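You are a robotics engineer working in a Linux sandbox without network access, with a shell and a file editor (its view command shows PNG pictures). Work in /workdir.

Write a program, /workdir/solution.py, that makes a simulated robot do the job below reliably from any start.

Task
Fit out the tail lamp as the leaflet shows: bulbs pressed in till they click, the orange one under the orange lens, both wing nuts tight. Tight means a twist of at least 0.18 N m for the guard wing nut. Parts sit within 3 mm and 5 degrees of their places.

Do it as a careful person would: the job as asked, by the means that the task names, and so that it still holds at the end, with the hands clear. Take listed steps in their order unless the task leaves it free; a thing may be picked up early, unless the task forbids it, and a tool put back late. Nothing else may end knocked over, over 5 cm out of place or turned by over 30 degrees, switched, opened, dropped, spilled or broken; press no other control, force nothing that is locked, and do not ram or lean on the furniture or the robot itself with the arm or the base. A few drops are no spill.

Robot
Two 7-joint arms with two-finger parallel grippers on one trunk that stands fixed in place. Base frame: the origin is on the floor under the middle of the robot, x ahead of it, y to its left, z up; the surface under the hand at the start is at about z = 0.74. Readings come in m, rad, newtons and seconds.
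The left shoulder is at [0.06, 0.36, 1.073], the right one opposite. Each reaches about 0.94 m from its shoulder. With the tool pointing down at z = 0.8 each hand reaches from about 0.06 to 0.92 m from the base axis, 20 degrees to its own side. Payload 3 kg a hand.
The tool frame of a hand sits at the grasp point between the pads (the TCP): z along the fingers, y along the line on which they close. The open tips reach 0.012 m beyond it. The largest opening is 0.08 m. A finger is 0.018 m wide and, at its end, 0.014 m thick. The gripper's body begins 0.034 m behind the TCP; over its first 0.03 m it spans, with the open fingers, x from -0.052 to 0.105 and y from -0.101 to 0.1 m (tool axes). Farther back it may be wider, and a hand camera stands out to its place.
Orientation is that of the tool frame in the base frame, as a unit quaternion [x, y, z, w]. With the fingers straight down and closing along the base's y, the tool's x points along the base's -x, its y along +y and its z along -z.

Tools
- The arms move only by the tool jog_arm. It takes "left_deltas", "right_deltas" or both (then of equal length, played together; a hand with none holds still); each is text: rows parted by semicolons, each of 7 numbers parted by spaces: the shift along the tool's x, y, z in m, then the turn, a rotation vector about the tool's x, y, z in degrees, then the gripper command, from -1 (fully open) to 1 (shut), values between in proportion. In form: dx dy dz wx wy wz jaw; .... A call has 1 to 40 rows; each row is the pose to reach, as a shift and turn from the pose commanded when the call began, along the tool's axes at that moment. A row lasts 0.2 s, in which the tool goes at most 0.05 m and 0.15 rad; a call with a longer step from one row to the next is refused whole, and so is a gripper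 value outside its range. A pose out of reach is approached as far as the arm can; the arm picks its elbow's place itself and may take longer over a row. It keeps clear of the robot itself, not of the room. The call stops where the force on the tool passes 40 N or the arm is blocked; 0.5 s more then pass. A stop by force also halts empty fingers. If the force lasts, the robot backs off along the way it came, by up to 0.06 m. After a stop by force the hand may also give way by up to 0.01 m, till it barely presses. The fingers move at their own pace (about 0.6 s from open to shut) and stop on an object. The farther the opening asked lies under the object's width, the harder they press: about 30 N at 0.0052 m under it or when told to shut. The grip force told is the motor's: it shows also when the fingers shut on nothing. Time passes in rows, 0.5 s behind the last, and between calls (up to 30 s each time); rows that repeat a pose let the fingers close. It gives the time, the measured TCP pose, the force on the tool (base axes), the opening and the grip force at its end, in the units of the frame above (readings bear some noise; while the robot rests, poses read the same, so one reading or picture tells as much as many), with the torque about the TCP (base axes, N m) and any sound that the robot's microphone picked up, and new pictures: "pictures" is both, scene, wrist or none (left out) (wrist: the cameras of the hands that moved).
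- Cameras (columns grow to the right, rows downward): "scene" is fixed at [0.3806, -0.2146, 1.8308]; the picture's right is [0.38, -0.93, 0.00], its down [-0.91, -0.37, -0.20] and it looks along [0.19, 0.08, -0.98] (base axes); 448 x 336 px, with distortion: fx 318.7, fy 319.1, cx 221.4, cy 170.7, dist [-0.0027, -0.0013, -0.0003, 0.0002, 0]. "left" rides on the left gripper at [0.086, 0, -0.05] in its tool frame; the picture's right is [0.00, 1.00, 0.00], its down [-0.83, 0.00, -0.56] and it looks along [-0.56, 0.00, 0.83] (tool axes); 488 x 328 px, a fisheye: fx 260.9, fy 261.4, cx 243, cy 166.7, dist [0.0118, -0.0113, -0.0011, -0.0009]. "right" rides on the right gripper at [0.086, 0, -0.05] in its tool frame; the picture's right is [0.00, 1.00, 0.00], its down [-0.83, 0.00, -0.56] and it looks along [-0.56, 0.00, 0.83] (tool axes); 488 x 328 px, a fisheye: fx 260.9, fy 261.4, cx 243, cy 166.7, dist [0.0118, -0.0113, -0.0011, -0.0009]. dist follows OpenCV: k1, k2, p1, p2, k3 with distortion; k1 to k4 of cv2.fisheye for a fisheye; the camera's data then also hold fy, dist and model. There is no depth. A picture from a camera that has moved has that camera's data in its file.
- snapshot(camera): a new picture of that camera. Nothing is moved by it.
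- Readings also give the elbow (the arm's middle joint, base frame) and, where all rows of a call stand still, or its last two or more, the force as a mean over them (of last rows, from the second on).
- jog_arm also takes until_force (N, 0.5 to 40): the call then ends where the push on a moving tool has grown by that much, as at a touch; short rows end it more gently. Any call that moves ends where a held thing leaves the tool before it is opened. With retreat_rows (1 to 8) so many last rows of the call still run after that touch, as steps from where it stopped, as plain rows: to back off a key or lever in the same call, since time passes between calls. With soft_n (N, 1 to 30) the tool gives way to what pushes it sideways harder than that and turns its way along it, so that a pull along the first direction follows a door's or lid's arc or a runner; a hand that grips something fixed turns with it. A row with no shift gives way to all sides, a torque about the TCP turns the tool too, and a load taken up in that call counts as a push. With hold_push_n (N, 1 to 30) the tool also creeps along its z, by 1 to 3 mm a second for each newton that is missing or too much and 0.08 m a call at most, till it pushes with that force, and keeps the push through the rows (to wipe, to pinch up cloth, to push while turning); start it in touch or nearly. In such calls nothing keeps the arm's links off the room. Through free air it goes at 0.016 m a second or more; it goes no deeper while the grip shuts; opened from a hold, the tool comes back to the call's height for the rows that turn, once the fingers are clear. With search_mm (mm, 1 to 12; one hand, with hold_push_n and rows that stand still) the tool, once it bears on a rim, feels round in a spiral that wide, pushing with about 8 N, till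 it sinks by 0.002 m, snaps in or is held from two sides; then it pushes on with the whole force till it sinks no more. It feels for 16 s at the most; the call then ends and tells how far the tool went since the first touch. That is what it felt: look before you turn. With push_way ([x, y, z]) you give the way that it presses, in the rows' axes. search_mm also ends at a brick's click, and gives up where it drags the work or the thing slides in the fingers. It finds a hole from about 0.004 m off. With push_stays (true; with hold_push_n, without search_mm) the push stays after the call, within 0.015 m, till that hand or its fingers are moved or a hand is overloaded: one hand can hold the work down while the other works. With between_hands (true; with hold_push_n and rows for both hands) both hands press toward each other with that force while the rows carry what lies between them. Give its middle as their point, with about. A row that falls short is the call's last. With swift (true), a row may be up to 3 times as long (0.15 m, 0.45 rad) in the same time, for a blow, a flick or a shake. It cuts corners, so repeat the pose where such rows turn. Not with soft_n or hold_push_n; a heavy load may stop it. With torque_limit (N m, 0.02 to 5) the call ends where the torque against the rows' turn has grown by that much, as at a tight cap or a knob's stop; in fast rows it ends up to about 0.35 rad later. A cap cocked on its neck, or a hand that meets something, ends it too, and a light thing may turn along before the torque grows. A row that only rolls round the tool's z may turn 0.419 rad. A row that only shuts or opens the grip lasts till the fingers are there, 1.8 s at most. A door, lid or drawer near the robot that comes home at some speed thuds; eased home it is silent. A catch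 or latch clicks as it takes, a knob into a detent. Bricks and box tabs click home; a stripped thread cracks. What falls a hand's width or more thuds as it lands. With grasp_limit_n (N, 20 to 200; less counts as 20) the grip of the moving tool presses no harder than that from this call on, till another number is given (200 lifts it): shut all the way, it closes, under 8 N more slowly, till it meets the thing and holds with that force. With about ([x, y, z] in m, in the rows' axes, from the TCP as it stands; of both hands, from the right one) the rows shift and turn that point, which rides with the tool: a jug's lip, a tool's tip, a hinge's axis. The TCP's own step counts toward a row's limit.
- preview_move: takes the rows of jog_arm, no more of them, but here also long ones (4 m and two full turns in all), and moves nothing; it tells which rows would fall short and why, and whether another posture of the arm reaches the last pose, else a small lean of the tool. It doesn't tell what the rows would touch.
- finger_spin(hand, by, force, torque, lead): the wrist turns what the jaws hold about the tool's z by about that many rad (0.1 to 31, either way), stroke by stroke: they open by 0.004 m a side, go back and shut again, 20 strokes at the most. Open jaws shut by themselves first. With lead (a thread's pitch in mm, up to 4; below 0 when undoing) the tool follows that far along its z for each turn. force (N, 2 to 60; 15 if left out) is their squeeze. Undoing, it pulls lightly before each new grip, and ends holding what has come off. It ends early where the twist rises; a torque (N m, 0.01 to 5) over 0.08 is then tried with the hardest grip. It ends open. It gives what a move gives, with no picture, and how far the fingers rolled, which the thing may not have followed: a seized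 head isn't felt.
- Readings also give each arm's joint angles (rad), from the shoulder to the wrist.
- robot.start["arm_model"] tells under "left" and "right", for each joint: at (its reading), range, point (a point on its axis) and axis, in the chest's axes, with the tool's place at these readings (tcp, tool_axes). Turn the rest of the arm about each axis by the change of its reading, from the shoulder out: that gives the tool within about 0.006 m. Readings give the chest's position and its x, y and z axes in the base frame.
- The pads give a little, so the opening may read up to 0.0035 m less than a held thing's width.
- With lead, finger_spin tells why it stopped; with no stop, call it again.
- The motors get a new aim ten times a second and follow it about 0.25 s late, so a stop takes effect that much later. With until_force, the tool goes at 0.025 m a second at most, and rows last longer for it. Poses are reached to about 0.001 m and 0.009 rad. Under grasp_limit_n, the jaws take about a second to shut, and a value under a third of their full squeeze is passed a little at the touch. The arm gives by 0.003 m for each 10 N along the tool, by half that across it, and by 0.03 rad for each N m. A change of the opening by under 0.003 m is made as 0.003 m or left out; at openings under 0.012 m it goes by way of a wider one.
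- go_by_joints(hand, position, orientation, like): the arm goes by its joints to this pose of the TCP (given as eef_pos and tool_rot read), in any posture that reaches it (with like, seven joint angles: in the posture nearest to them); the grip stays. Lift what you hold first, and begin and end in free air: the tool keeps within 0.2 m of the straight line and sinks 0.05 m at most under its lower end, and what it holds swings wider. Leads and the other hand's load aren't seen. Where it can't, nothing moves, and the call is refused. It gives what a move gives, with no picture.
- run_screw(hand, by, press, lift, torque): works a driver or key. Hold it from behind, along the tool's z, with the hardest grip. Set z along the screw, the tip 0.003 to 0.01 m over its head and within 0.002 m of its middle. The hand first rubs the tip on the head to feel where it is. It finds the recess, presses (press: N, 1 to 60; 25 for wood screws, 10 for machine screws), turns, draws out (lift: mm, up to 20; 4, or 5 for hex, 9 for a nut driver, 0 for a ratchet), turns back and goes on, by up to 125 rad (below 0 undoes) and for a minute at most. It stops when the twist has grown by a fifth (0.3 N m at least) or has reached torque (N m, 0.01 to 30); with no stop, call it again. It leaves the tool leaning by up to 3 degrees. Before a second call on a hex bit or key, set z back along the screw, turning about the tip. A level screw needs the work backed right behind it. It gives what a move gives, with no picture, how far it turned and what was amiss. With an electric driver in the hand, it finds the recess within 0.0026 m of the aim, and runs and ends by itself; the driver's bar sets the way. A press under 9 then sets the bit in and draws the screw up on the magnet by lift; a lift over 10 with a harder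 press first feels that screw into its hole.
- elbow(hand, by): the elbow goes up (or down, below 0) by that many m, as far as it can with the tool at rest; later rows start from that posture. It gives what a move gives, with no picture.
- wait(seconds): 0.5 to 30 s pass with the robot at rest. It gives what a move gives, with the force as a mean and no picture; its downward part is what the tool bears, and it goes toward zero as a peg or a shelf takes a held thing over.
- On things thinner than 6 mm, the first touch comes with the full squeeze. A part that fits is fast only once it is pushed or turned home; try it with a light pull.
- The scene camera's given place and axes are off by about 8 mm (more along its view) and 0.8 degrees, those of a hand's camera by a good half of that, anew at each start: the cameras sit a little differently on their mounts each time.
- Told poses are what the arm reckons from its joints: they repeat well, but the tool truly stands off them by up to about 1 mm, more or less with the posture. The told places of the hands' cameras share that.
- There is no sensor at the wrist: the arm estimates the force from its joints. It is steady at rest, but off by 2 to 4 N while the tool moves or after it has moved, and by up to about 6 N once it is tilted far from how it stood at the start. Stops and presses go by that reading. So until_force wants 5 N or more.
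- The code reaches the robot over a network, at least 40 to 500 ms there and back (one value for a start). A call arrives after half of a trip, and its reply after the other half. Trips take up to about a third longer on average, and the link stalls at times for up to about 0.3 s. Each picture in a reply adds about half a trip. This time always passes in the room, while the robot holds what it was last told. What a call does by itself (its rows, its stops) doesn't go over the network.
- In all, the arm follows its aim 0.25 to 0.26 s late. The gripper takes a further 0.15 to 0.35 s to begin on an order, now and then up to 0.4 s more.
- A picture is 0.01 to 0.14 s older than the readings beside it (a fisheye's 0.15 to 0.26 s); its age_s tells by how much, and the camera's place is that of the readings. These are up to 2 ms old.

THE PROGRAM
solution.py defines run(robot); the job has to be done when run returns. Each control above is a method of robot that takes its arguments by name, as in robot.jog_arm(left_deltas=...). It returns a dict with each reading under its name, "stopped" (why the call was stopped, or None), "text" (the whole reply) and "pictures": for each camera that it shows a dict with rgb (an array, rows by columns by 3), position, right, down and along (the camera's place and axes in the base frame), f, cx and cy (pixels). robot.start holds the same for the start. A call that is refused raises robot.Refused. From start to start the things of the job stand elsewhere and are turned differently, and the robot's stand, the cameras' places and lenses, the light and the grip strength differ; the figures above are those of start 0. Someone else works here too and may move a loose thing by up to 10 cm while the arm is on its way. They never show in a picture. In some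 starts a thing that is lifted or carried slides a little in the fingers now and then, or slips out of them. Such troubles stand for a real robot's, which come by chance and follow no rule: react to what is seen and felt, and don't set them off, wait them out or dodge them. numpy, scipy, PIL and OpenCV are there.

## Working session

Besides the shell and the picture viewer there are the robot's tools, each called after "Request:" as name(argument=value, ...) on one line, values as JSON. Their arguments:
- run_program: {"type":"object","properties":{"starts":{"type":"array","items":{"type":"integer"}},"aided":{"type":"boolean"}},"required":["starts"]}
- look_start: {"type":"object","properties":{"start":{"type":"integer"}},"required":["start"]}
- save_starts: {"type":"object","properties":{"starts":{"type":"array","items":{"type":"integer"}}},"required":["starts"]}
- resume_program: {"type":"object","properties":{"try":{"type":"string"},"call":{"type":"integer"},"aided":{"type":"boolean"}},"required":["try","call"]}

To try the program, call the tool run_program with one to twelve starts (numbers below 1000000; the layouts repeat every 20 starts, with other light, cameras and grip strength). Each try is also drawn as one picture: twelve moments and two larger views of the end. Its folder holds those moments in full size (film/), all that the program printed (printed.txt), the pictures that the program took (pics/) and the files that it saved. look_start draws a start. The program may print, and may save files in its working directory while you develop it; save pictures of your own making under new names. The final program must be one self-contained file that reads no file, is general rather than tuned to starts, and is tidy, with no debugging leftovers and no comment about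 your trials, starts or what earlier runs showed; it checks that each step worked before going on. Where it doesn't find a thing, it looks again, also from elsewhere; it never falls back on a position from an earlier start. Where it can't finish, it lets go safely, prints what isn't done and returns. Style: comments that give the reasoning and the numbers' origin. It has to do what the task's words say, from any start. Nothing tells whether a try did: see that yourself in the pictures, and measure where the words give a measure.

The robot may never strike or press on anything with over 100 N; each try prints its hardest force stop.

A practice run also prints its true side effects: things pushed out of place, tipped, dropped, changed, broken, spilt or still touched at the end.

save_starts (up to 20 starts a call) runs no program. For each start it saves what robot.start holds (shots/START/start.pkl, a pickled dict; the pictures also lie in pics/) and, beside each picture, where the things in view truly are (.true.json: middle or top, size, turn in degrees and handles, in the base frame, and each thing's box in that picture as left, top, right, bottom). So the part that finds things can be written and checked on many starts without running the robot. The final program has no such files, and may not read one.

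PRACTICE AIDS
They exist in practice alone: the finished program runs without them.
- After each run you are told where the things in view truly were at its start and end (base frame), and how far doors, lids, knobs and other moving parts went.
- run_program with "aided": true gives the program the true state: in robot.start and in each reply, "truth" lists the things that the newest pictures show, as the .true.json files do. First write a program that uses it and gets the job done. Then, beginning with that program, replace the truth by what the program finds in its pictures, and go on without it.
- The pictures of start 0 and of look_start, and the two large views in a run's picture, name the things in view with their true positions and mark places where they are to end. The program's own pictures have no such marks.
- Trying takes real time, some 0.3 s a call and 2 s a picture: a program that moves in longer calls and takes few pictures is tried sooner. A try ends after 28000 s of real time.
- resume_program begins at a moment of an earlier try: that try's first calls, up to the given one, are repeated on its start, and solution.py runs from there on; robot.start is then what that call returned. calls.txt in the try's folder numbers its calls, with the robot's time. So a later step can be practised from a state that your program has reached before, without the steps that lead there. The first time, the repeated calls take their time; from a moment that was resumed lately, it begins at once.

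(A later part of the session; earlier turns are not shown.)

```bash
cd /workdir && cat src/h_steps.py src/z_run.py; cat dev/build.sh dev/all.py dev/fault.py dev/rec.py
```

```text
# ------------------------------------------------------------------------------------------------
# The steps of the leaflet
# ------------------------------------------------------------------------------------------------

# A lying bulb can't be taken by its dome, so it is handed over, with the hands meeting in a V.
GIVING = frame(np.array([0, 1, -1]), np.array([0, -1, -1]))
TAKING = frame(np.array([0, -1, -1]), np.array([0, 1, -1]))
DOME_GRIP = 0.0165  # from the bulb's middle to the TCP of the hand that plugs it in
BLADE_TIP = DOME_GRIP + 0.023
# Where the blade is tried, in mm along the tool's x and y. The slot takes it from 0.9 mm off.
BLADE_TRIES = ((0, 0), (1.3, 0), (-1.3, 0), (0, 1.3), (0, -1.3), (2.6, 0), (-2.6, 0))

# Nor can a lying nut be taken from its wings' side. Its V is wider, since the grippers stand crosswise.
GIVING_NUT = frame(-X, turn(X, -60) @ -Z)

NUT_GRIP = 0.0145  # from the nut's middle up to the TCP, so that the fingertips clear its body
ON_STUD = 0.812 + FINGERTIP  # the TCP's height when the fingertips are level with the stud's tip
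NUT_OPENING = 0.013  # leaves the wings 25 degrees of play either way
PRIED = 0.0085  # an opening wider than the wings (3 mm) and the stud between them (6 mm) account for
THREAD_PITCH, THREAD_LENGTH = 0.001, 0.006

MOST_TROUBLES = 8  # with one kind of part, before the job is given up


def by_dome(bulb):
    return Grasp(bulb.at(DOME_GRIP * Z), TAKING, 0.036, 0.019)


def by_tips(nut):
    """Across the wings, round the other hand's finger, and 30 degrees off the nut's axis to clear that hand."""
    away = nut.axes[:, 1] * np.sign(nut.axes[:, 1] @ GIVING_NUT[:, 2])
    axes = frame(away, -nut.axes[:, 2]) @ turn(Y, -30)
    return Grasp(nut.at(0.003 * Z) - 0.006 * axes[:, 2], axes, 0.042, 0.031)


def find_blade(view, tcp, axes):
    """A held bulb's blade, seen end-on as a light bar before the darker collar.

    Gives the blade's middle in the tool frame, and for each turn from 0 to 179 degrees how sharp
    the bar's long edges come out when the picture is summed that way.
    """
    light = np.log(view.rgb.mean(2) + 4)

    def sampled(points):
        return view.sample(light, tcp + points @ axes.T)

    # The collar's end, 10 mm in radius and 10.5 mm behind the tip, is darker than the gripper.
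    middles = grid((BLADE_TIP - 0.0105) * Z, 0.008, 0.005, 0.2 * MM).reshape(-1, 1, 3)
    spokes = np.array([way(b) for b in range(0, 360, 6)])
    rim = sampled(middles + 0.0105 * spokes) - sampled(middles + 0.0095 * spokes)
    middle = middles[np.clip(rim, 0, 0.7).mean(1).argmax(), 0] + 0.0105 * Z
    strip = grid(np.zeros(3), 0.006, 0.0035, 0.2 * MM)
    profiles = np.array([sampled(middle + strip @ turn(Z, angle).T).mean(0) for angle in range(180)])
    return middle, (np.diff(profiles) ** 2).sum(1)


class Fitter(Worker):
    slack_nut = None  # a nut that is on its stud but not tight yet

    def fit_bulb(self):
        self.fetch(BULBS, [self.left])
        self.hand_over(GIVING, by_dome)
        for _ in range(3):
            self.measure_blade()
            if self.plug_in():
                return
        raise Trouble("the bulb would not go into its socket")

    def meeting_place(self, height):
        """Over the lane, and no higher than the hands need."""
        return np.array([self.bench.lamp.at(LANE_X + 0.02, 0, 0)[0], 0.0, TABLE_Z + height])

    def hand_over(self, giving, grasp_of):
        """The left hand offers its part with these axes, and the right takes it by the grasp that suits it there."""
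        left, right = self.hands
        offer = self.meeting_place(0.11), giving
        self.travel(left, offer)
        left.home_in(offer)
        part = left.held.placed(left.tcp, left.axes)
        grasp = grasp_of(part)
        right.opening = grasp.opening
        self.travel(right, grasp.backed_off(0.13), alone=False)
        right.move(grasp.backed_off(0.035))
        right.home_in(grasp.backed_off(0.035))
        if right.feel(grasp.pose) > 3 * MM:
            raise Trouble(f"the hands met before the {part.kind.name} could be handed over")
        right.shut(40)
        if abs(right.width - grasp.width) > grasp.slack:
            raise Trouble(f"the right hand's grip on the {part.kind.name} reads {right.width / MM:.1f} mm")
        right.held = part.within(*grasp.pose)
        left.open(left.width + 0.012)
        back = left.tcp - 0.03 * giving[:, 2]
        left.move((back, giving), (back + 0.03 * grasp.axes[:, 2], giving), stride=0.015)

    def measure_blade(self):
        """Finds how the blade stands in the right hand.

        The two pictures are half a turn of that hand apart, so that the errors of the other arm
        and its camera cancel.
        """
        left, right = self.hands
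        tcp = self.meeting_place(0.16) - 0.02 * TAKING[:, 2]  # with room for the left camera under the bulb
        end_on = sighting(tcp + BLADE_TIP * TAKING[:, 2], 0.085, turn(X, -56) @ GIVING)
        aside = end_on[0] + [0, 0.08, 0.02], end_on[1]
        left.opening = 0.08
        if level_distance(right.tcp, tcp) > 0.03:
            self.travel(right, (tcp, TAKING))
            self.travel(left, aside, alone=False)
        right.move((tcp, TAKING))
        left.move(end_on)
        found = [find_blade(left.look(), right.tcp, right.axes)]
        for start, by in ((0, 180), (180, -180), (0, 180)):
            right.roll(tcp, TAKING @ turn(Z, start), by)
            right.stand()
            found = [found[-1], find_blade(left.look(), right.tcp, right.axes)]
            turns = [sharpness.argmax() for _, sharpness in found]
            if abs(wrap(turns[0] - turns[1], 180)) < 4:
                break
        else:
            turns = None
        left.move(aside)
        if not turns:
            raise Trouble("the bulb's blade can't be made out")
        tip = (found[0][0] + found[1][0]) / 2 * [1, 0, 1]  # the pads centre it along y
        right.held = Part(right.held.kind, tip - 0.023 * Z, turn(Z, turns[1]) @ turn(X, 180))

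    def plug_in(self):
        """Tells whether the bulb is in; if its blade missed the slot, it is still held.

        The blade slides 6 mm into the slot, and needs up to 30 N for the last 3 mm. A first touch beside
        the slot gauges the socket's top. Between tries the bulb is lifted, since rubbing would tip it.
        """
        hand = self.right
        seat, placing = self.bench.seat(hand.held.kind), self.placing(hand, hand.held, hand.width)
        if not placing:
            raise Trouble("the hand has no room at the socket")
        tcp, axes = placing.pose
        proud = self.lower(hand, (tcp + 0.0045 * seat.axes[:, 1], axes), beyond=4 * MM)
        if proud > 0.009:
            raise Trouble(f"the bulb met something {proud / MM:.0f} mm over its socket")
        for x, y in BLADE_TRIES:
            aim = at_height(tcp + axes @ [x, y, 0] * MM, tcp[2] + proud)
            hand.move((at_height(hand.tcp, aim[2] + 3 * MM), axes), (aim + 3 * MM * Z, axes))
            hand.home_in((aim + 3 * MM * Z, axes))
            if hand.feel((aim - 0.007 * Z, axes), slowly=0.009) < 2.5 * MM:
                break
        else:
            hand.shift(0.04 * Z)
            return False
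        hand.heard = ""
        hand.press()
        self.bench.fitted.append(seat)
        self.let_go(hand, 0.007)
        if "snap" not in hand.heard:
            self.press_home(hand, seat)
        return True

    def press_home(self, hand, seat):
        """Presses on the dome with the shut fingers, as hard as the robot may."""
        on_top = seat.at((0.023 + FINGERTIP) * Z), tool(hand.easy_yaw(seat.centre))
        hand.shut(25)
        self.lower(hand, on_top, beyond=0.0)
        hand.press()
        proud = hand.tcp[2] - on_top[0][2]
        hand.shift(0.04 * Z)
        if "snap" not in hand.heard and abs(proud) > 1.5 * MM:
            self.bench.fitted.remove(seat)
            raise Trouble(f"the {seat.kind.name} did not click home")

    def check_hold(self, hand):
        """Looks at the held part, which may have slid between the pads or turned about their axis.

        One picture tells that to about 2 mm across the line of sight and to 7 degrees, so less is
        taken for no change.
        """
        part, view = hand.held.placed(hand.tcp, hand.axes), self.look(hand)
        seen = refine(part, [view], (0.008, 0.0003, 0.008, 0.5, 15, 0.5), hand.axes)
        slid = across(seen.centre - part.centre, part.centre - view.place) > 2.5 * MM
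        if (slid or angle_between(seen.axes[:, 2], part.axes[:, 2]) > 8) and seen.match > GOOD_MATCH:
            hand.held = seen.within(hand.tcp, hand.axes)

    def set_in(self, kinds):
        """Fits a bowl, a lens or the guard, none of which needs force."""
        hand = self.fetch(kinds, self.hands)
        seat = self.bench.seat(hand.held.kind)
        for look in (True, False):
            placing = self.placing(hand, hand.held, hand.width)
            if not placing:
                raise Trouble(f"the hand has no room to set the {seat.kind.name} in")
            if look:
                self.travel(hand, (placing.tcp + 0.04 * Z, placing.axes))
                self.check_hold(hand)
        start = 0.025 if seat.kind is GUARD else 0.015  # the guard meets the studs 17 mm over its seat
        proud = self.lower(hand, placing.pose, 0.0 if seat.kind is BOWL else 2 * MM, start)
        for _ in range(3):
            if proud > 2.5 * MM:
                hand.stand(3, hold_push_n=6, search_mm=3)
                proud = hand.tcp[2] - placing.tcp[2]
        if proud > 2.5 * MM:
            raise Trouble(f"the {seat.kind.name} stays {proud / MM:.0f} mm over its seat")
        self.let_go(hand)
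        views = [self.look(hand)]
        if not (bowl_shows(seat, views) if seat.kind is BOWL else seat.filled(views) > 0):
            raise Trouble(f"the {seat.kind.name} is not seen in its seat")
        self.bench.fitted.append(seat)

    def stand_nut_up(self, next_hand):
        """The nut is set down 10 degrees off upright, which keeps the camera off the table."""
        self.fetch((NUT,), [self.left], lambda nut: not standing(nut))
        self.hand_over(GIVING_NUT, by_tips)
        self.lay_down(self.right, next_hand, DOWN @ turn(Y, -20))

    def set_nut_on(self):
        """Sets a nut on its stud, with the fingers to either side of the lamp's axis and so clear of the lens."""
        seat = self.bench.seat(NUT)
        hand = self.nearer_hand(seat)
        if not any(part.kind is NUT and standing(part) for part in self.bench.loose):
            self.stand_nut_up(hand)
        self.fetch((NUT,), [hand], standing)
        axes = tool(self.bench.lamp.yaw - 90 * hand.side)
        tcp = seat.at(0.0145 * Z) - axes @ hand.held.centre  # with the nut's base on the stud's tip
        self.lower(hand, (tcp, axes), beyond=0.013, start=0.01)
        for _ in range(3):
            if tcp[2] - hand.tcp[2] < 0.005:
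                hand.stand(3, hold_push_n=6, search_mm=2.5)
        if tcp[2] - hand.tcp[2] < 0.005:  # it slides 8.5 mm down the stud before its thread meets
            raise Trouble("the wing nut did not go onto its stud")
        self.slack_nut = Part(NUT, seat.at(THREAD_LENGTH * Z), hand.axes @ hand.held.axes)
        self.bench.fitted.append(self.slack_nut)
        self.let_go(hand, 0.006)

    def find_slack_nut(self, hand):
        """Looks where the nut sits on its stud and how its wings stand. Its height shows to 1.5 mm."""
        nut, views = self.slack_nut, self.close_views(hand, self.slack_nut)
        guesses = [Part(NUT, at_height(nut.centre, SEATS[NUT][1] + rise), turn(Z, yaw))
                   for rise, yaw in product((0.001, 0.005), range(0, 180, 30))]
        seen = max((refine(guess, views, (0.003, 0.003, 0.004, 2, 2, 30)) for guess in guesses), key=lambda p: p.match)
        if seen.filled(views) < -0.7:
            self.bench.fitted.remove(nut)
            self.slack_nut = None
        if seen.match < GOOD_MATCH:
            raise Trouble("the wing nut was not seen on its stud")
        nut.centre, nut.axes = at_height(seen.centre, nut.centre[2]), seen.axes
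        return seen

    def turn_nut_down(self, hand, nut):
        """Turns the nut by its wings, half a turn to a stroke, till it resists. The first strokes press, to start the thread.

        The wrist's torque reading is too rough to tell that, but the grip can: the wings pry the
        fingers apart with a lever of at least their width, 18 mm, which at 20 N takes 0.36 N m.
        Some 30 degrees later the whole lamp would turn, so near the guard the strokes go in such steps.
        """
        seat_z, wings, last = SEATS[NUT][1], bearing(nut.axes[:, 0]), hand.easy_yaw(nut.centre) - 100
        hand.opening = NUT_OPENING
        self.travel(hand, (nut.centre + (NUT_GRIP + 0.012) * Z, tool(last + 90)))
        for stroke in range(20):
            near, height = nut.centre[2] - seat_z < 1.8 * MM, nut.centre[2] + NUT_GRIP
            # Fingertips that shut at the very height of the stud's tip would wedge on its edge.
            height = min(height, ON_STUD - 1.8 * MM) if near else max(height, ON_STUD + 1.8 * MM)
            point, yaw = at_height(nut.centre, height), last + 45 + (wings - last - 45) % 180
            hand.roll(point + 0.012 * Z, hand.axes, hand.lean_and_yaw(point, hand.axes)[1] - yaw)
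            if hand.feel((point, tool(yaw)), force=10) > 3 * MM:
                raise Trouble("the fingers did not get down beside the nut's wings")
            hand.shut(20)
            if not 1.5 * MM < hand.width < PRIED:
                raise Trouble(f"the grip on the nut's wings reads {hand.width / MM:.1f} mm")
            steps = int(np.ceil((yaw - last) / 27)) if near else 1
            options = dict(swing=15, hold_push_n=5) if stroke < 2 and not near else dict(torque_limit=0.9)
            for _ in range(steps):
                hand.roll(hand.tcp, hand.axes, (yaw - last) / steps, **options)
                if hand.width > PRIED:
                    return self.let_go(hand)
            wings = hand.lean_and_yaw(point, hand.axes)[1]
            nut.centre[2] = max(nut.centre[2] - (yaw - wings) / 360 * THREAD_PITCH, seat_z)
            hand.open(NUT_OPENING)
        raise Trouble("the wing nut does not get tight")

    def fit_nut(self):
        if not self.slack_nut:
            self.set_nut_on()
        hand = self.nearer_hand(self.slack_nut)
        self.find_slack_nut(hand)
        self.turn_nut_down(hand, self.slack_nut)
        if self.find_slack_nut(hand).centre[2] > SEATS[NUT][1] + 2.5 * MM:
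            raise Trouble("the wing nut binds before it is down")
        self.slack_nut = None

    def free_hands(self):
        """Lays down what is held; the empty hand goes first, since it may be in the other's way."""
        for hand in sorted(self.hands, key=lambda h: h.held is not None):
            if hand.held:
                hand.shift(0.03 * Z)
                end_on = hand.held.kind in BULBS and abs(hand.held.axes[2, 2]) > 0.7
                self.lay_down(hand, hand, tool(180, 45) if end_on else DOWN if hand.held.kind in BULBS else None)
            elif hand.tcp[2] < 0.99:
                self.let_go(hand)

    def stand_down(self):
        """Leaves both hands empty and clear of the work, as far as they still can move."""
        for _ in range(3):
            with suppress(Trouble):
                if any(hand.held for hand in self.hands):
                    self.free_hands()
                for hand in sorted(self.hands, key=lambda h: h.tcp[2]):
                    self.park(hand)
                return

    def unfitted(self, kind):
        fitted = self.bench.fitted if self.bench else []
        return kind.count - sum(part.kind is kind and part is not self.slack_nut for part in fitted)

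    def persist(self, step, done):
        """Repeats a step till all is done. After a trouble it frees the hands and looks at the bench anew."""
        troubles, troubled = 0, False
        while not done():
            try:
                if troubled:
                    self.free_hands()
                    if self.calibrated:
                        self.survey()
                troubled = False
                step()
            except Trouble as trouble:
                print(f"Trouble: {trouble}.")
                troubles, troubled, self.rounds = troubles + 1, True, self.rounds + 1
                if troubles == MOST_TROUBLES:
                    raise


def run(robot):
    fitter = Fitter(robot)
    stages = {BULBS: fitter.fit_bulb, (BOWL,): lambda: fitter.set_in((BOWL,)), LENSES: lambda: fitter.set_in(LENSES),
              (GUARD,): lambda: fitter.set_in((GUARD,)), (NUT,): fitter.fit_nut}
    try:
        fitter.persist(fitter.find_lamp, lambda: fitter.calibrated)
        for kinds, step in stages.items():
            fitter.persist(step, lambda: not any(map(fitter.unfitted, kinds)))
        print("The lamp is fitted out.")
    except Trouble as trouble:
        undone = [f"{fitter.unfitted(kind)} x {kind.name}" for kinds in stages for kind in kinds if fitter.unfitted(kind)]
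        print(f"Stopped, since {trouble}. Not fitted: {', '.join(undone)}.")
    fitter.stand_down()
#!/bin/sh
# usage: dev/build.sh [extra dev files]; builds solution.py
cd /workdir
if [ $# -eq 0 ]; then cat src/*.py > solution.py; else cat src/*.py dev/rec.py "$@" > solution.py; fi
python3 -c "compile(open('solution.py').read(),'s','exec')" && wc -l solution.py
MOST_TROUBLES=5
@guarded
def run(robot):
    f=Fitter(robot)
    stages = {BULBS: f.fit_bulb, (BOWL,): lambda: f.set_in((BOWL,)), LENSES: lambda: f.set_in(LENSES), (GUARD,): lambda: f.set_in((GUARD,)), (NUT,): f.fit_nut}
    f.persist(f.find_lamp, lambda: f.calibrated)
    for kinds, step in stages.items():
        try: f.persist(step, lambda: not any(map(f.unfitted, kinds)))
        except Trouble: print('GAVE UP',kinds[0].name); f.free_hands(); f.survey()
    f.stand_down(); print('END',calls())
# dev only: the program itself opens its fingers once per kind, somewhere on the way, to practise recovery
_rng=np.random.default_rng(); _due={}
def _group(k): return 'bulb' if k in BULBS else 'lens' if k in LENSES else k.name
_plan={'bulb':[int(_rng.integers(2,14)),int(_rng.integers(20,45))],'bowl':[int(_rng.integers(1,9))],'lens':[int(_rng.integers(1,9))],'guard':[int(_rng.integers(1,4))],'wing nut':[int(_rng.integers(1,10))]}
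def _maybe(h):
    if not h.held or REC.get('busy'): return
    o=REC['w'].other(h)
    if o.held: return
    g=_group(h.held.kind); _due[g]=_due.get(g,0)+1
    if _due[g] in _plan[g]:
        REC['busy']=1; part=h.held.placed(h.tcp,h.axes); h.open(min(0.08,h.width+0.014)); h.stand(3); h.shut(25); REC['busy']=0
        say('DROP',part.kind.name,h.name,'at',part.centre,'lamp',(part.centre-REC['w'].bench.lamp.middle)[:2].round(3),'w',h.width,'call',calls())
        raise Trouble(f'the {part.kind.name} was dropped')
_sw=Hand.swing_to
def _swing(s,pose,joints,halvings=2):
    if s.held and halvings==2 and np.linalg.norm(pose[0]-s.tcp)>0.08 and _due.get(_group(s.held.kind),0)+1 in _plan[_group(s.held.kind)]:
        mid=s.read('joint angles')+(joints-s.read('joint angles'))*_rng.uniform(0.25,0.8); _sw(s,s.pose_at(mid),mid,1)
    if halvings==2: _maybe(s)
    return _sw(s,pose,joints,halvings)
Hand.swing_to=_swing
_hi=Hand.home_in
def _home(s,pose): _hi(s,pose); _maybe(s)
Hand.home_in=_home
def _truth(s,o):
    miss=[k for k in KINDS if s.bench.missing(k)]
    say('   loose',[(p.kind.name,p.centre.round(3).tolist(),round(p.tilt)) for p in s.bench.loose if s.bench.on_lamp(p) or (p.kind in (BOWL,GUARD,*LENSES) and p.tilt>5)])
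wrap_log(Worker,'survey',after=_truth)
# ---- dev recorder
import pickle as _pk, time as _tm
np.set_printoptions(precision=4, suppress=True, linewidth=200)
REC=dict(n=0,truth=[],t0=_tm.time(),w=None,tag='',quiet=False)
_NAMES={'clear bulb':'clear bulb','orange bulb':'orange bulb','bowl':'reflector bowl','wing nut':'guard wing nut','guard':'lamp guard'}
_print=print; _LOG=open('log.txt','w'); _JL=open('joints.txt','w')
def say(*a): _print('[%5.0f %4.0f]'%(REC['w'].readings['time'],_tm.time()-REC['t0']),*a,flush=True,file=_LOG)
def print(*a): say(*a); _print(*[str(x)[:130] for x in a],flush=True)
def true_of(part):
    ts=[t for t in REC['truth'] if t['name']==_NAMES.get(part.kind.name,part.kind.name)]
    return min(ts,key=lambda t:np.linalg.norm(part.centre-t['centre'])) if ts else None
def cmp(part):
    t=true_of(part)
    return '%s at %s tilt %.0f m%.2f'%(part.kind.name,part.centre,part.tilt,part.match)+(' roll %.0f'%np.degrees(np.arcsin(part.axes[2,0])) if part.kind is NUT else '')+(' | err %s true tilt %s yaw %s'%(np.round((part.centre-t['centre'])*1000,1),t['tilt'],t['yaw']) if t else '')
class _Robot:
    def __init__(s,r): s.r=r; s.Refused=r.Refused; s.start=r.start; s.calls=0
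    def __getattr__(s,k):
        f=getattr(s.r,k)
        def g(**kw):
            try: out=f(**kw)
            except s.Refused as e: say('   REFUSED',k,str(e)[:60],'after call',s.calls,'like' in kw and (np.degrees(REC['w'].readings[kw['hand']+'_joint angles']).round(),np.degrees(kw['like']).round())); raise
            s.calls+=1
            if k=='snapshot':
                REC['truth']=out.get('truth') or []; w=REC['w']; h=w.left if kw['camera']=='left' else w.right
                import inspect as _in
                tag='/'.join(fr.function for fr in _in.stack()[2:6])
                _pk.dump(dict(pic=out['pictures'][kw['camera']],truth=REC['truth'],tag=tag,state=state(w),hand=h.name),open('look_%04d.pkl'%s.calls,'wb'))
            elif k in ('jog_arm','go_by_joints'):
                w=REC['w']
                if k=='go_by_joints': kw[kw['hand']+'_deltas']=';'*98
                for h in ('left','right'):
                    if h+'_deltas' in kw: _print(s.calls,'%.0f'%out['time'],h[0],len(kw[h+'_deltas'].split(';')),np.array(out[h+'_eef_pos']).round(3),'j',np.degrees(out[h+'_joint angles']).round(),'el',np.array(out[h+'_elbow']).round(2),[l[:200] for l in out['text'].split('\n') if l.split(':')[0] not in out and 'joints allow' not in l and l.strip()],file=_JL,flush=True)
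                if w.bench:
                    g=out['right_elbow'][1]-w.bench.lamp.middle[1]
                    if g<REC.get('elbow',-0.42)-0.005: REC['elbow']=g; say('   elbow y rel %.3f'%g,'call',s.calls)
                if out.get('heard'): say('   heard',out['heard'],'call',s.calls)
                st=out['stopped'] or ''
                if st and not any(x in st for x in ('changed by as much','sank and bears')): say('   stopped:',st[:150],'call',s.calls)
            return out
        return g
def _p(p): return None if p is None else (KINDS.index(p.kind),p.centre,p.axes)
def state(w):
    b=w.bench
    return dict(hands={h.name:dict(tcp=h.tcp,axes=h.axes,width=h.width,opening=h.opening,mount=h.mount,dark_grey=h.dark_grey,bias=h.bias,held=_p(h.held)) for h in w.hands},
        lamp=b and (b.lamp.middle,b.lamp.yaw),loose=b and [_p(p) for p in b.loose],fitted=b and [_p(p) for p in b.fitted],rounds=w.rounds,slack=w.slack_nut is not None)
def restore(w,st):
    P=lambda p: p and Part(KINDS[p[0]],p[1],p[2])
    for h in w.hands:
        for k in ('opening','mount','dark_grey','bias'): setattr(h,k,st['hands'][h.name][k])
        h.held=P(st['hands'][h.name]['held'])
    w.bench=Bench(Lamp(*st['lamp'])); w.bench.loose=[P(p) for p in st['loose']]; w.bench.fitted=[P(p) for p in st['fitted']]; w.rounds=st['rounds']; w.calibrated=True; w.left.midline=w.right.midline=w.bench.lamp.middle[1]; w.slack_nut=w.bench.fitted[-1] if st.get('slack') else None
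_init=Worker.__init__
def _i(s,robot):
    REC['w']=s; REC['t0']=_tm.time(); REC['robot']=_Robot(robot); _init(s,REC['robot'])
Worker.__init__=_i
def wrap_log(cls,name,before=None,after=None):
    f=getattr(cls,name)
    def g(s,*a,**k):
        if before: before(s,*a,**k)
        out=f(s,*a,**k)
        if after: after(s,out,*a,**k)
        return out
    setattr(cls,name,g)
wrap_log(Worker,'find_lamp',after=lambda s,o:say('lamp',s.bench.lamp.middle,round(s.bench.lamp.yaw,2),'bias',s.left.bias*1000))
wrap_log(Worker,'survey',after=lambda s,o:say('survey missing',[(k.name,s.bench.missing(k)) for k in KINDS if s.bench.missing(k)],'call',REC['robot'].calls))
wrap_log(Worker,'inspect',after=lambda s,o,h,p:say('  inspect',h.name,[cmp(q) for q in o if q.kind is p.kind] or 'LOST '+cmp(p)))
wrap_log(Worker,'pick',before=lambda s,h,p,g:say('  pick',h.name,p.kind.name,'call',REC['robot'].calls,'tcp',g.tcp,'lean %.0f open %.0f w %.0f cost %.1f feel %.0f'%(angle_between(g.axes[:,2],-Z),g.opening*1e3,g.width*1e3,g.cost,g.feel*1e3)))
wrap_log(Hand,'shut',after=lambda s,o,f:say('    shut',s.name,s.width,s.read('finger_force'),'z %.4f'%s.tcp[2],'F',s.read('contact_force')))
wrap_log(Worker,'lower',after=lambda s,o,h,p,*a,**k:say('    lowered',h.name,'over %.1f'%(o*1000),'xy err',np.round((h.tcp-p[0])[:2]*1000,1),'at',p[0]))

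def calls(): return REC['robot'].calls
def _save(s,name): _pk.dump(state(s),open('state_%04d.pkl'%calls(),'wb')); say('==',name,'call',calls())
for _n in ('fit_bulb','set_in','set_nut_on','turn_nut_down'): wrap_log(Fitter,_n,before=lambda s,*a,_n=_n:_save(s,_n+' '+(a[0][0].name if _n=='set_in' else '')))
wrap_log(Fitter,'free_hands',before=lambda s:say('RECOVER call',calls()))
wrap_log(Worker,'lay_down',before=lambda s,h,n,l=None:say('  lay_down',h.name,h.held.kind.name,'lean',l is not None and round(angle_between(l[:,2],-Z)),'call',calls()))
wrap_log(Fitter,'find_slack_nut',before=lambda s,h:REC.update(sn=s.slack_nut.centre.copy()),after=lambda s,o,h:say('    nut seen',np.round((o.centre-REC['sn'])*1000,1),'yaw',round(bearing(o.axes[:,0])),cmp(o)))
wrap_log(Hand,'press',after=lambda s,o:say('    pressed',s.tcp,'F',s.read('contact_force')))
wrap_log(Fitter,'hand_over',before=lambda s,*a:say('  hand_over call',calls()))
_fb=find_blade
def find_blade(v,t,a):
    p,c=_fb(v,t,a); b=c.argmax(); say('    blade',b,np.round(p[:2]*1000,1),'%.2f/%.3f'%(c[b],np.roll(c,-b)[25:-25].max())); return p,c
def _hold(s,h): REC['prior']=h.held
wrap_log(Fitter,'check_hold',before=_hold,after=lambda s,o,h:say('    hold moved',np.round((h.held.centre-REC['prior'].centre)*1000,1),'%.1f deg'%angle_between(h.held.axes[:,2],REC['prior'].axes[:,2]),cmp(h.held.placed(h.tcp,h.axes))))
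wrap_log(Hand,'stand',after=lambda s,o,*a,**k:k.get('hold_push_n') and say('    push',k,'tcp',s.tcp,'F',s.read('contact_force'),'w',s.width))
def _roll(s,o,p,a,d,*x,**k):
    if 'torque_limit' in k or 'hold_push_n' in k: say('      roll %.0f z %.4f ff %s w %s Tz %s'%(d,s.tcp[2],s.read('finger_force'),s.width,s.read('wrist_torque')[2]),s.read('contact_force'))
wrap_log(Hand,'roll',after=_roll)

def guarded(f):
    def g(robot):
        try: f(robot)
        except Exception as e:
            import traceback; say(traceback.format_exc()); _print('CRASH',repr(e)[:150],[fr.name for fr in traceback.extract_tb(e.__traceback__) if fr.name!='g'])
    return g
wrap_log(Bench,'follow_lamp',before=lambda s,v:REC.update(l=s.lamp),after=lambda s,o,v:s.lamp is not REC['l'] and say('LAMP MOVED',(s.lamp.middle-REC['l'].middle)[:2]*1000,s.lamp.yaw-REC['l'].yaw))
wrap_log(Hand,'feel',after=lambda s,o,p,*a,**k:k.get('slowly')==0.009 and say('    peck short %.1f'%(o*1000),np.round((s.tcp-p[0])[:2]*1000,1),'F',s.read('contact_force')))
```

```bash
cd /workdir && cp -r src dev/src_v8 && dev/build.sh && grep -n "REC\|_rng\|pickle" solution.py | head; awk 'length>120' solution.py | wc -l
```

```text
1766 solution.py
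11
```

Request:
run_program(starts=[41,42,43,44,45,46])

```text
start 41: the program ran to its end; ended at 1374 s after 843 calls; force stops 0; side effects: none; picture: runs/034_start41/film.png
truly, at the start (base frame, m): lamp guard middle [0.82, -0.08, 0.771], turned -90.0 degrees; reflector bowl middle [0.525, -0.333, 0.758], turned -89.0 degrees; orange lens middle [0.715, -0.13, 0.767], turned -90.0 degrees; reflector bowl middle [0.642, -0.485, 0.762], turned 27.0 degrees; red lens middle [0.734, 0.056, 0.767], turned 180.0 degrees; reflector bowl middle [0.667, -0.349, 0.763], turned -4.0 degrees; red lens middle [0.715, -0.23, 0.767], turned -90.0 degrees; reflector bowl middle [0.81, -0.333, 0.763], turned 92.0 degrees; white lens middle [0.715, -0.03, 0.767], turned -90.0 degrees; orange bulb middle [0.64, 0.259, 0.762], turned -99.0 degrees; clear bulb middle [0.497, 0.256, 0.75], turned -5.0 degrees; clear bulb middle [0.491, 0.144, 0.75], turned 15.0 degrees; clear bulb middle [0.561, 0.211, 0.762], turned 102.0 degrees; guard wing nut middle [0.701, 0.201, 0.759], turned 14.0 degrees; guard wing nut middle [0.812, 0.195, 0.759], turned -90.0 degrees; tail lamp housing middle [0.599, -0.074, 0.782], turned -90.0 degrees
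truly, at the end (base frame, m): lamp guard middle [0.602, -0.08, 0.814], turned -90.0 degrees; orange lens middle [0.603, 0.046, 0.801], turned -115.0 degrees; red lens middle [0.603, -0.038, 0.801], turned 179.0 degrees; red lens middle [0.602, -0.122, 0.801], turned -88.0 degrees; white lens middle [0.603, -0.206, 0.801], turned -91.0 degrees; guard wing nut middle [0.603, 0.096, 0.807], turned 56.0 degrees; guard wing nut middle [0.602, -0.256, 0.807], turned 89.0 degrees
Trouble: the red lens slipped out of the right hand.
The lamp is fitted out.

start 42: the program ran to its end; ended at 1542 s after 817 calls; force stops 0; side effects: none; picture: runs/034_start42/film.png
truly, at the start (base frame, m): lamp guard middle [0.77, 0.02, 0.771], turned -90.0 degrees; reflector bowl middle [0.478, -0.295, 0.758], turned -82.0 degrees; orange lens middle [0.665, -0.03, 0.767], turned -90.0 degrees; reflector bowl middle [0.558, -0.388, 0.761], turned 36.0 degrees; red lens middle [0.672, 0.198, 0.767], turned -6.0 degrees; reflector bowl middle [0.666, -0.258, 0.763], turned 179.0 degrees; red lens middle [0.677, -0.132, 0.767], turned -90.0 degrees; reflector bowl middle [0.715, -0.37, 0.763], turned 41.0 degrees; white lens middle [0.665, 0.07, 0.767], turned -90.0 degrees; orange bulb middle [0.461, 0.359, 0.75], turned 98.0 degrees; clear bulb middle [0.583, 0.369, 0.762], turned -66.0 degrees; clear bulb middle [0.474, 0.167, 0.75], turned 151.0 degrees; clear bulb middle [0.441, 0.295, 0.75], turned -98.0 degrees; guard wing nut middle [0.654, 0.41, 0.759], turned -30.0 degrees; guard wing nut middle [0.715, 0.374, 0.759], turned 171.0 degrees; tail lamp housing middle [0.549, 0.026, 0.782], turned -90.0 degrees
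truly, at the end (base frame, m): lamp guard middle [0.552, 0.021, 0.814], turned -90.0 degrees; orange lens middle [0.552, 0.146, 0.801], turned -117.0 degrees; red lens middle [0.552, 0.063, 0.801], turned -15.0 degrees; red lens middle [0.553, -0.021, 0.801], turned -90.0 degrees; white lens middle [0.552, -0.105, 0.801], turned -93.0 degrees; guard wing nut middle [0.553, -0.155, 0.807], turned 91.0 degrees; guard wing nut middle [0.552, 0.197, 0.807], turned -118.0 degrees
The lamp is fitted out.

start 43: the program ran to its end; ended at 1423 s after 855 calls; force stops 2, the hardest at 40 N; side effects: none; picture: runs/034_start43/film.png
truly, at the start (base frame, m): lamp guard middle [0.77, -0.03, 0.771], turned -90.0 degrees; reflector bowl middle [0.545, -0.28, 0.763], turned -90.0 degrees; orange lens middle [0.665, -0.08, 0.767], turned -90.0 degrees; reflector bowl middle [0.514, -0.362, 0.763], turned 28.0 degrees; red lens middle [0.658, 0.142, 0.767], turned -19.0 degrees; reflector bowl middle [0.668, -0.263, 0.763], turned -159.0 degrees; red lens middle [0.665, -0.18, 0.767], turned -90.0 degrees; reflector bowl middle [0.725, -0.354, 0.763], turned -141.0 degrees; white lens middle [0.665, 0.02, 0.767], turned -90.0 degrees; orange bulb middle [0.466, 0.219, 0.75], turned -162.0 degrees; clear bulb middle [0.449, 0.075, 0.75], turned -50.0 degrees; clear bulb middle [0.587, 0.337, 0.762], turned -95.0 degrees; clear bulb middle [0.461, 0.312, 0.75], turned 148.0 degrees; guard wing nut middle [0.644, 0.355, 0.759], turned 163.0 degrees; guard wing nut middle [0.708, 0.283, 0.759], turned 44.0 degrees; tail lamp housing middle [0.549, -0.024, 0.782], turned -90.0 degrees
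truly, at the end (base frame, m): lamp guard middle [0.552, -0.031, 0.814], turned -90.0 degrees; orange lens middle [0.553, 0.095, 0.801], turned -90.0 degrees; red lens middle [0.552, -0.072, 0.801], turned -37.0 degrees; red lens middle [0.553, 0.012, 0.801], turned -85.0 degrees; white lens middle [0.552, -0.156, 0.801], turned -102.0 degrees; guard wing nut middle [0.552, 0.146, 0.807], turned -119.0 degrees; guard wing nut middle [0.552, -0.206, 0.807], turned 89.0 degrees
Trouble: the right hand's grip on the wing nut reads 27.6 mm.
The lamp is fitted out.

start 44: the program ran to its end; ended at 986 s after 664 calls; force stops 0; side effects: none; picture: runs/034_start44/film.png
truly, at the start (base frame, m): lamp guard middle [0.77, -0.08, 0.771], turned -90.0 degrees; reflector bowl middle [0.462, -0.345, 0.751], turned -36.0 degrees; orange lens middle [0.646, -0.127, 0.767], turned 90.0 degrees; reflector bowl middle [0.584, -0.335, 0.763], turned 155.0 degrees; red lens middle [0.664, 0.099, 0.767], turned 71.0 degrees; reflector bowl middle [0.754, -0.379, 0.763], turned -44.0 degrees; red lens middle [0.665, -0.23, 0.767], turned -90.0 degrees; reflector bowl middle [0.637, -0.466, 0.763], turned 18.0 degrees; white lens middle [0.665, -0.03, 0.767], turned -90.0 degrees; orange bulb middle [0.597, 0.282, 0.762], turned -140.0 degrees; clear bulb middle [0.45, 0.072, 0.75], turned -49.0 degrees; clear bulb middle [0.459, -0.092, 0.75], turned -130.0 degrees; clear bulb middle [0.445, 0.032, 0.75], turned -82.0 degrees; guard wing nut middle [0.727, 0.309, 0.759], turned 103.0 degrees; guard wing nut middle [0.758, 0.18, 0.759], turned 174.0 degrees; tail lamp housing middle [0.549, -0.074, 0.782], turned -90.0 degrees
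truly, at the end (base frame, m): lamp guard middle [0.553, -0.081, 0.814], turned -90.0 degrees; orange lens middle [0.553, 0.046, 0.801], turned 49.0 degrees; red lens middle [0.553, -0.122, 0.801], turned 67.0 degrees; red lens middle [0.554, -0.038, 0.801], turned -87.0 degrees; white lens middle [0.554, -0.206, 0.801], turned -105.0 degrees; guard wing nut middle [0.727, 0.312, 0.758], turned 103.0 degrees; guard wing nut middle [0.68, 0.077, 0.761], turned 60.0 degrees
Trouble: there is no room to take the wing nut.
Trouble: there is no room to take the wing nut.
Trouble: there is no room to take the wing nut.
Trouble: there is no room to take the wing nut.
Trouble: there is no room to take the wing nut.
Trouble: there is no room to take the wing nut.
Trouble: there is no room to take the wing nut.
Trouble: there is no room to take the wing nut.
Stopped, since there is no room to take the wing nut. Not fitted: 2 x wing nut.

start 45: the program ran to its end; ended at 1459 s after 908 calls; force stops 0; side effects: none; picture: runs/034_start45/film.png
truly, at the start (base frame, m): lamp guard middle [0.87, -0.03, 0.771], turned -90.0 degrees; reflector bowl middle [0.665, -0.279, 0.763], turned -7.0 degrees; orange lens middle [0.765, -0.08, 0.767], turned -90.0 degrees; reflector bowl middle [0.604, -0.364, 0.763], turned 26.0 degrees; red lens middle [0.758, 0.171, 0.767], turned -65.0 degrees; reflector bowl middle [0.817, -0.298, 0.763], turned 102.0 degrees; red lens middle [0.765, -0.18, 0.767], turned -90.0 degrees; reflector bowl middle [0.734, -0.411, 0.763], turned -139.0 degrees; white lens middle [0.765, 0.02, 0.767], turned -90.0 degrees; orange bulb middle [0.573, 0.225, 0.75], turned -79.0 degrees; clear bulb middle [0.64, 0.335, 0.762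], turned -82.0 degrees; clear bulb middle [0.617, 0.265, 0.762], turned -151.0 degrees; clear bulb middle [0.714, 0.45, 0.75], turned 77.0 degrees; guard wing nut middle [0.841, 0.202, 0.759], turned -58.0 degrees; guard wing nut middle [0.895, 0.193, 0.759], turned -84.0 degrees; tail lamp housing middle [0.649, -0.025, 0.782], turned -90.0 degrees
truly, at the end (base frame, m): lamp guard middle [0.651, -0.03, 0.814], turned -89.0 degrees; orange lens middle [0.649, 0.095, 0.801], turned -90.0 degrees; red lens middle [0.651, -0.073, 0.801], turned -67.0 degrees; red lens middle [0.65, 0.012, 0.801], turned -90.0 degrees; white lens middle [0.652, -0.156, 0.801], turned -101.0 degrees; guard wing nut middle [0.649, 0.145, 0.807], turned 45.0 degrees; guard wing nut middle [0.653, -0.207, 0.807], turned 88.0 degrees
Trouble: the bowl is no longer where it was seen.
The lamp is fitted out.

start 46: the program ran to its end; ended at 1465 s after 810 calls; force stops 0; side effects: none; picture: runs/034_start46/film.png
truly, at the start (base frame, m): lamp guard middle [0.82, 0.02, 0.771], turned -90.0 degrees; reflector bowl middle [0.564, -0.237, 0.763], turned -5.0 degrees; orange lens middle [0.715, -0.03, 0.767], turned -90.0 degrees; reflector bowl middle [0.57, -0.342, 0.763], turned 167.0 degrees; red lens middle [0.715, 0.17, 0.767], turned -90.0 degrees; reflector bowl middle [0.784, -0.292, 0.763], turned -42.0 degrees; red lens middle [0.715, -0.13, 0.767], turned -90.0 degrees; reflector bowl middle [0.67, -0.308, 0.763], turned 35.0 degrees; white lens middle [0.715, 0.07, 0.767], turned -90.0 degrees; orange bulb middle [0.493, 0.349, 0.75], turned 116.0 degrees; clear bulb middle [0.619, 0.292, 0.762], turned 129.0 degrees; clear bulb middle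 [0.503, 0.2, 0.75], turned -7.0 degrees; clear bulb middle [0.586, 0.385, 0.762], turned -159.0 degrees; guard wing nut middle [0.69, 0.279, 0.759], turned -11.0 degrees; guard wing nut middle [0.69, 0.366, 0.759], turned 87.0 degrees; tail lamp housing middle [0.599, 0.026, 0.782], turned -90.0 degrees
truly, at the end (base frame, m): lamp guard middle [0.603, 0.021, 0.814], turned -90.0 degrees; orange lens middle [0.604, 0.147, 0.801], turned -119.0 degrees; red lens middle [0.604, 0.063, 0.801], turned -88.0 degrees; red lens middle [0.603, -0.022, 0.801], turned -90.0 degrees; white lens middle [0.603, -0.105, 0.801], turned -93.0 degrees; guard wing nut middle [0.603, -0.155, 0.807], turned 89.0 degrees; guard wing nut middle [0.603, 0.197, 0.807], turned -133.0 degrees
The lamp is fitted out.
```

```bash
cd /workdir && ls runs/034_start44 | head; ls runs/034_start44/pics | wc -l; ls runs/034_start44/pics | tail -100 | grep png | tr '\n' ' '; wc -l runs/034_start44/calls.txt; sed -n '470,600p' runs/034_start44/calls.txt | cut -c1-150
```

```text
calls.txt
film
film.png
pics
printed.txt
solution.py
314
598_right.png 600_right.png 602_right.png 606_left.png 608_left.png 612_left.png 614_left.png 616_left.png 618_left.png 621_right.png 623_right.png 625_right.png 628_left.png 630_left.png 634_left.png 636_left.png 638_left.png 640_left.png 644_right.png 646_right.png 648_right.png 651_left.png 653_left.png 657_left.png 659_left.png 661_left.png 663_left.png 666_right.png 668_right.png 670_right.png 673_left.png 675_left.png 680_left.png 682_left.png 684_left.png 686_left.png 689_right.png 691_right.png 693_right.png 696_left.png 698_left.png 702_left.png 704_left.png 706_left.png 708_left.png 711_right.png 713_right.png 716_right.png 719_left.png 721_left.png 663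 runs/034_start44/calls.txt
470 711.1 s go_by_joints
471 712.1 s jog_arm
472 713.1 s jog_arm
473 714.1 s jog_arm
474 715.1 s jog_arm
475 715.2 s snapshot
476 718.7 s jog_arm
477 719.7 s jog_arm
478 720.9 s jog_arm
479 722.5 s jog_arm
480 727.9 s go_by_joints
481 729.5 s jog_arm
482 730.5 s jog_arm
483 731.5 s jog_arm
484 732.9 s jog_arm
485 736.6 s go_by_joints
486 738.0 s jog_arm
487 739.0 s jog_arm
488 740.0 s jog_arm
489 741.0 s jog_arm
490 742.0 s jog_arm
491 745.0 s jog_arm
492 746.7 s jog_arm
493 747.9 s jog_arm
494 749.9 s jog_arm
495 753.6 s go_by_joints
496 755.0 s jog_arm
497 758.5 s go_by_joints
498 760.3 s jog_arm
499 762.5 s jog_arm
500 763.5 s jog_arm
501 764.7 s jog_arm
502 768.4 s go_by_joints
503 770.2 s jog_arm
504 772.9 s go_by_joints
505 773.0 s snapshot
506 776.0 s go_by_joints
507 776.1 s snapshot
508 777.3 s jog_arm
509 778.5 s jog_arm
510 780.5 s go_by_joints
511 780.6 s snapshot
512 781.9 s go_by_joints
513 782.0 s snapshot
514 784.5 s go_by_joints
515 784.6 s snapshot
516 786.0 s go_by_joints
517 786.1 s snapshot
518 789.6 s go_by_joints
519 791.2 s jog_arm
520 793.5 s go_by_joints
521 793.5 s snapshot
522 796.2 s go_by_joints
523 796.3 s snapshot
524 797.5 s go_by_joints
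525 797.6 s snapshot
526 800.7 s go_by_joints
527 803.5 s go_by_joints
528 803.5 s snapshot
529 806.6 s go_by_joints
530 806.6 s snapshot
531 807.8 s jog_arm
532 809.0 s jog_arm
533 811.8 s go_by_joints
534 811.9 s snapshot
535 813.1 s go_by_joints
536 813.2 s snapshot
537 815.7 s go_by_joints
538 815.8 s snapshot
539 817.9 s go_by_joints
540 818.0 s snapshot
541 820.2 s go_by_joints
542 823.1 s go_by_joints
543 823.2 s snapshot
544 825.1 s go_by_joints
545 825.2 s snapshot
546 826.5 s go_by_joints
547 826.6 s snapshot
548 828.8 s go_by_joints
549 831.5 s go_by_joints
550 831.6 s snapshot
551 834.6 s go_by_joints
552 834.7 s snapshot
553 835.8 s jog_arm
554 837.2 s jog_arm
555 839.1 s go_by_joints
556 839.2 s snapshot
557 840.4 s go_by_joints
558 840.5 s snapshot
559 842.7 s go_by_joints
560 842.8 s snapshot
561 845.0 s go_by_joints
562 845.1 s snapshot
563 848.3 s go_by_joints
564 850.7 s go_by_joints
565 850.8 s snapshot
566 852.5 s go_by_joints
567 852.5 s snapshot
568 853.9 s go_by_joints
569 854.0 s snapshot
570 856.9 s go_by_joints
571 859.6 s go_by_joints
572 859.7 s snapshot
573 862.7 s go_by_joints
574 862.8 s snapshot
575 864.0 s jog_arm
576 865.3 s jog_arm
577 867.5 s go_by_joints
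578 867.6 s snapshot
579 868.9 s go_by_joints
580 869.0 s snapshot
581 871.3 s go_by_joints
582 871.4 s snapshot
583 872.9 s go_by_joints
584 872.9 s snapshot
585 876.4 s go_by_joints
586 878.7 s go_by_joints
587 878.8 s snapshot
588 881.2 s go_by_joints
589 881.3 s snapshot
590 883.3 s go_by_joints
591 883.4 s snapshot
592 886.2 s go_by_joints
593 888.9 s go_by_joints
594 889.0 s snapshot
595 892.0 s go_by_joints
596 892.1 s snapshot
597 893.2 s jog_arm
598 894.6 s jog_arm
599 897.2 s go_by_joints
600 897.3 s snapshot
```

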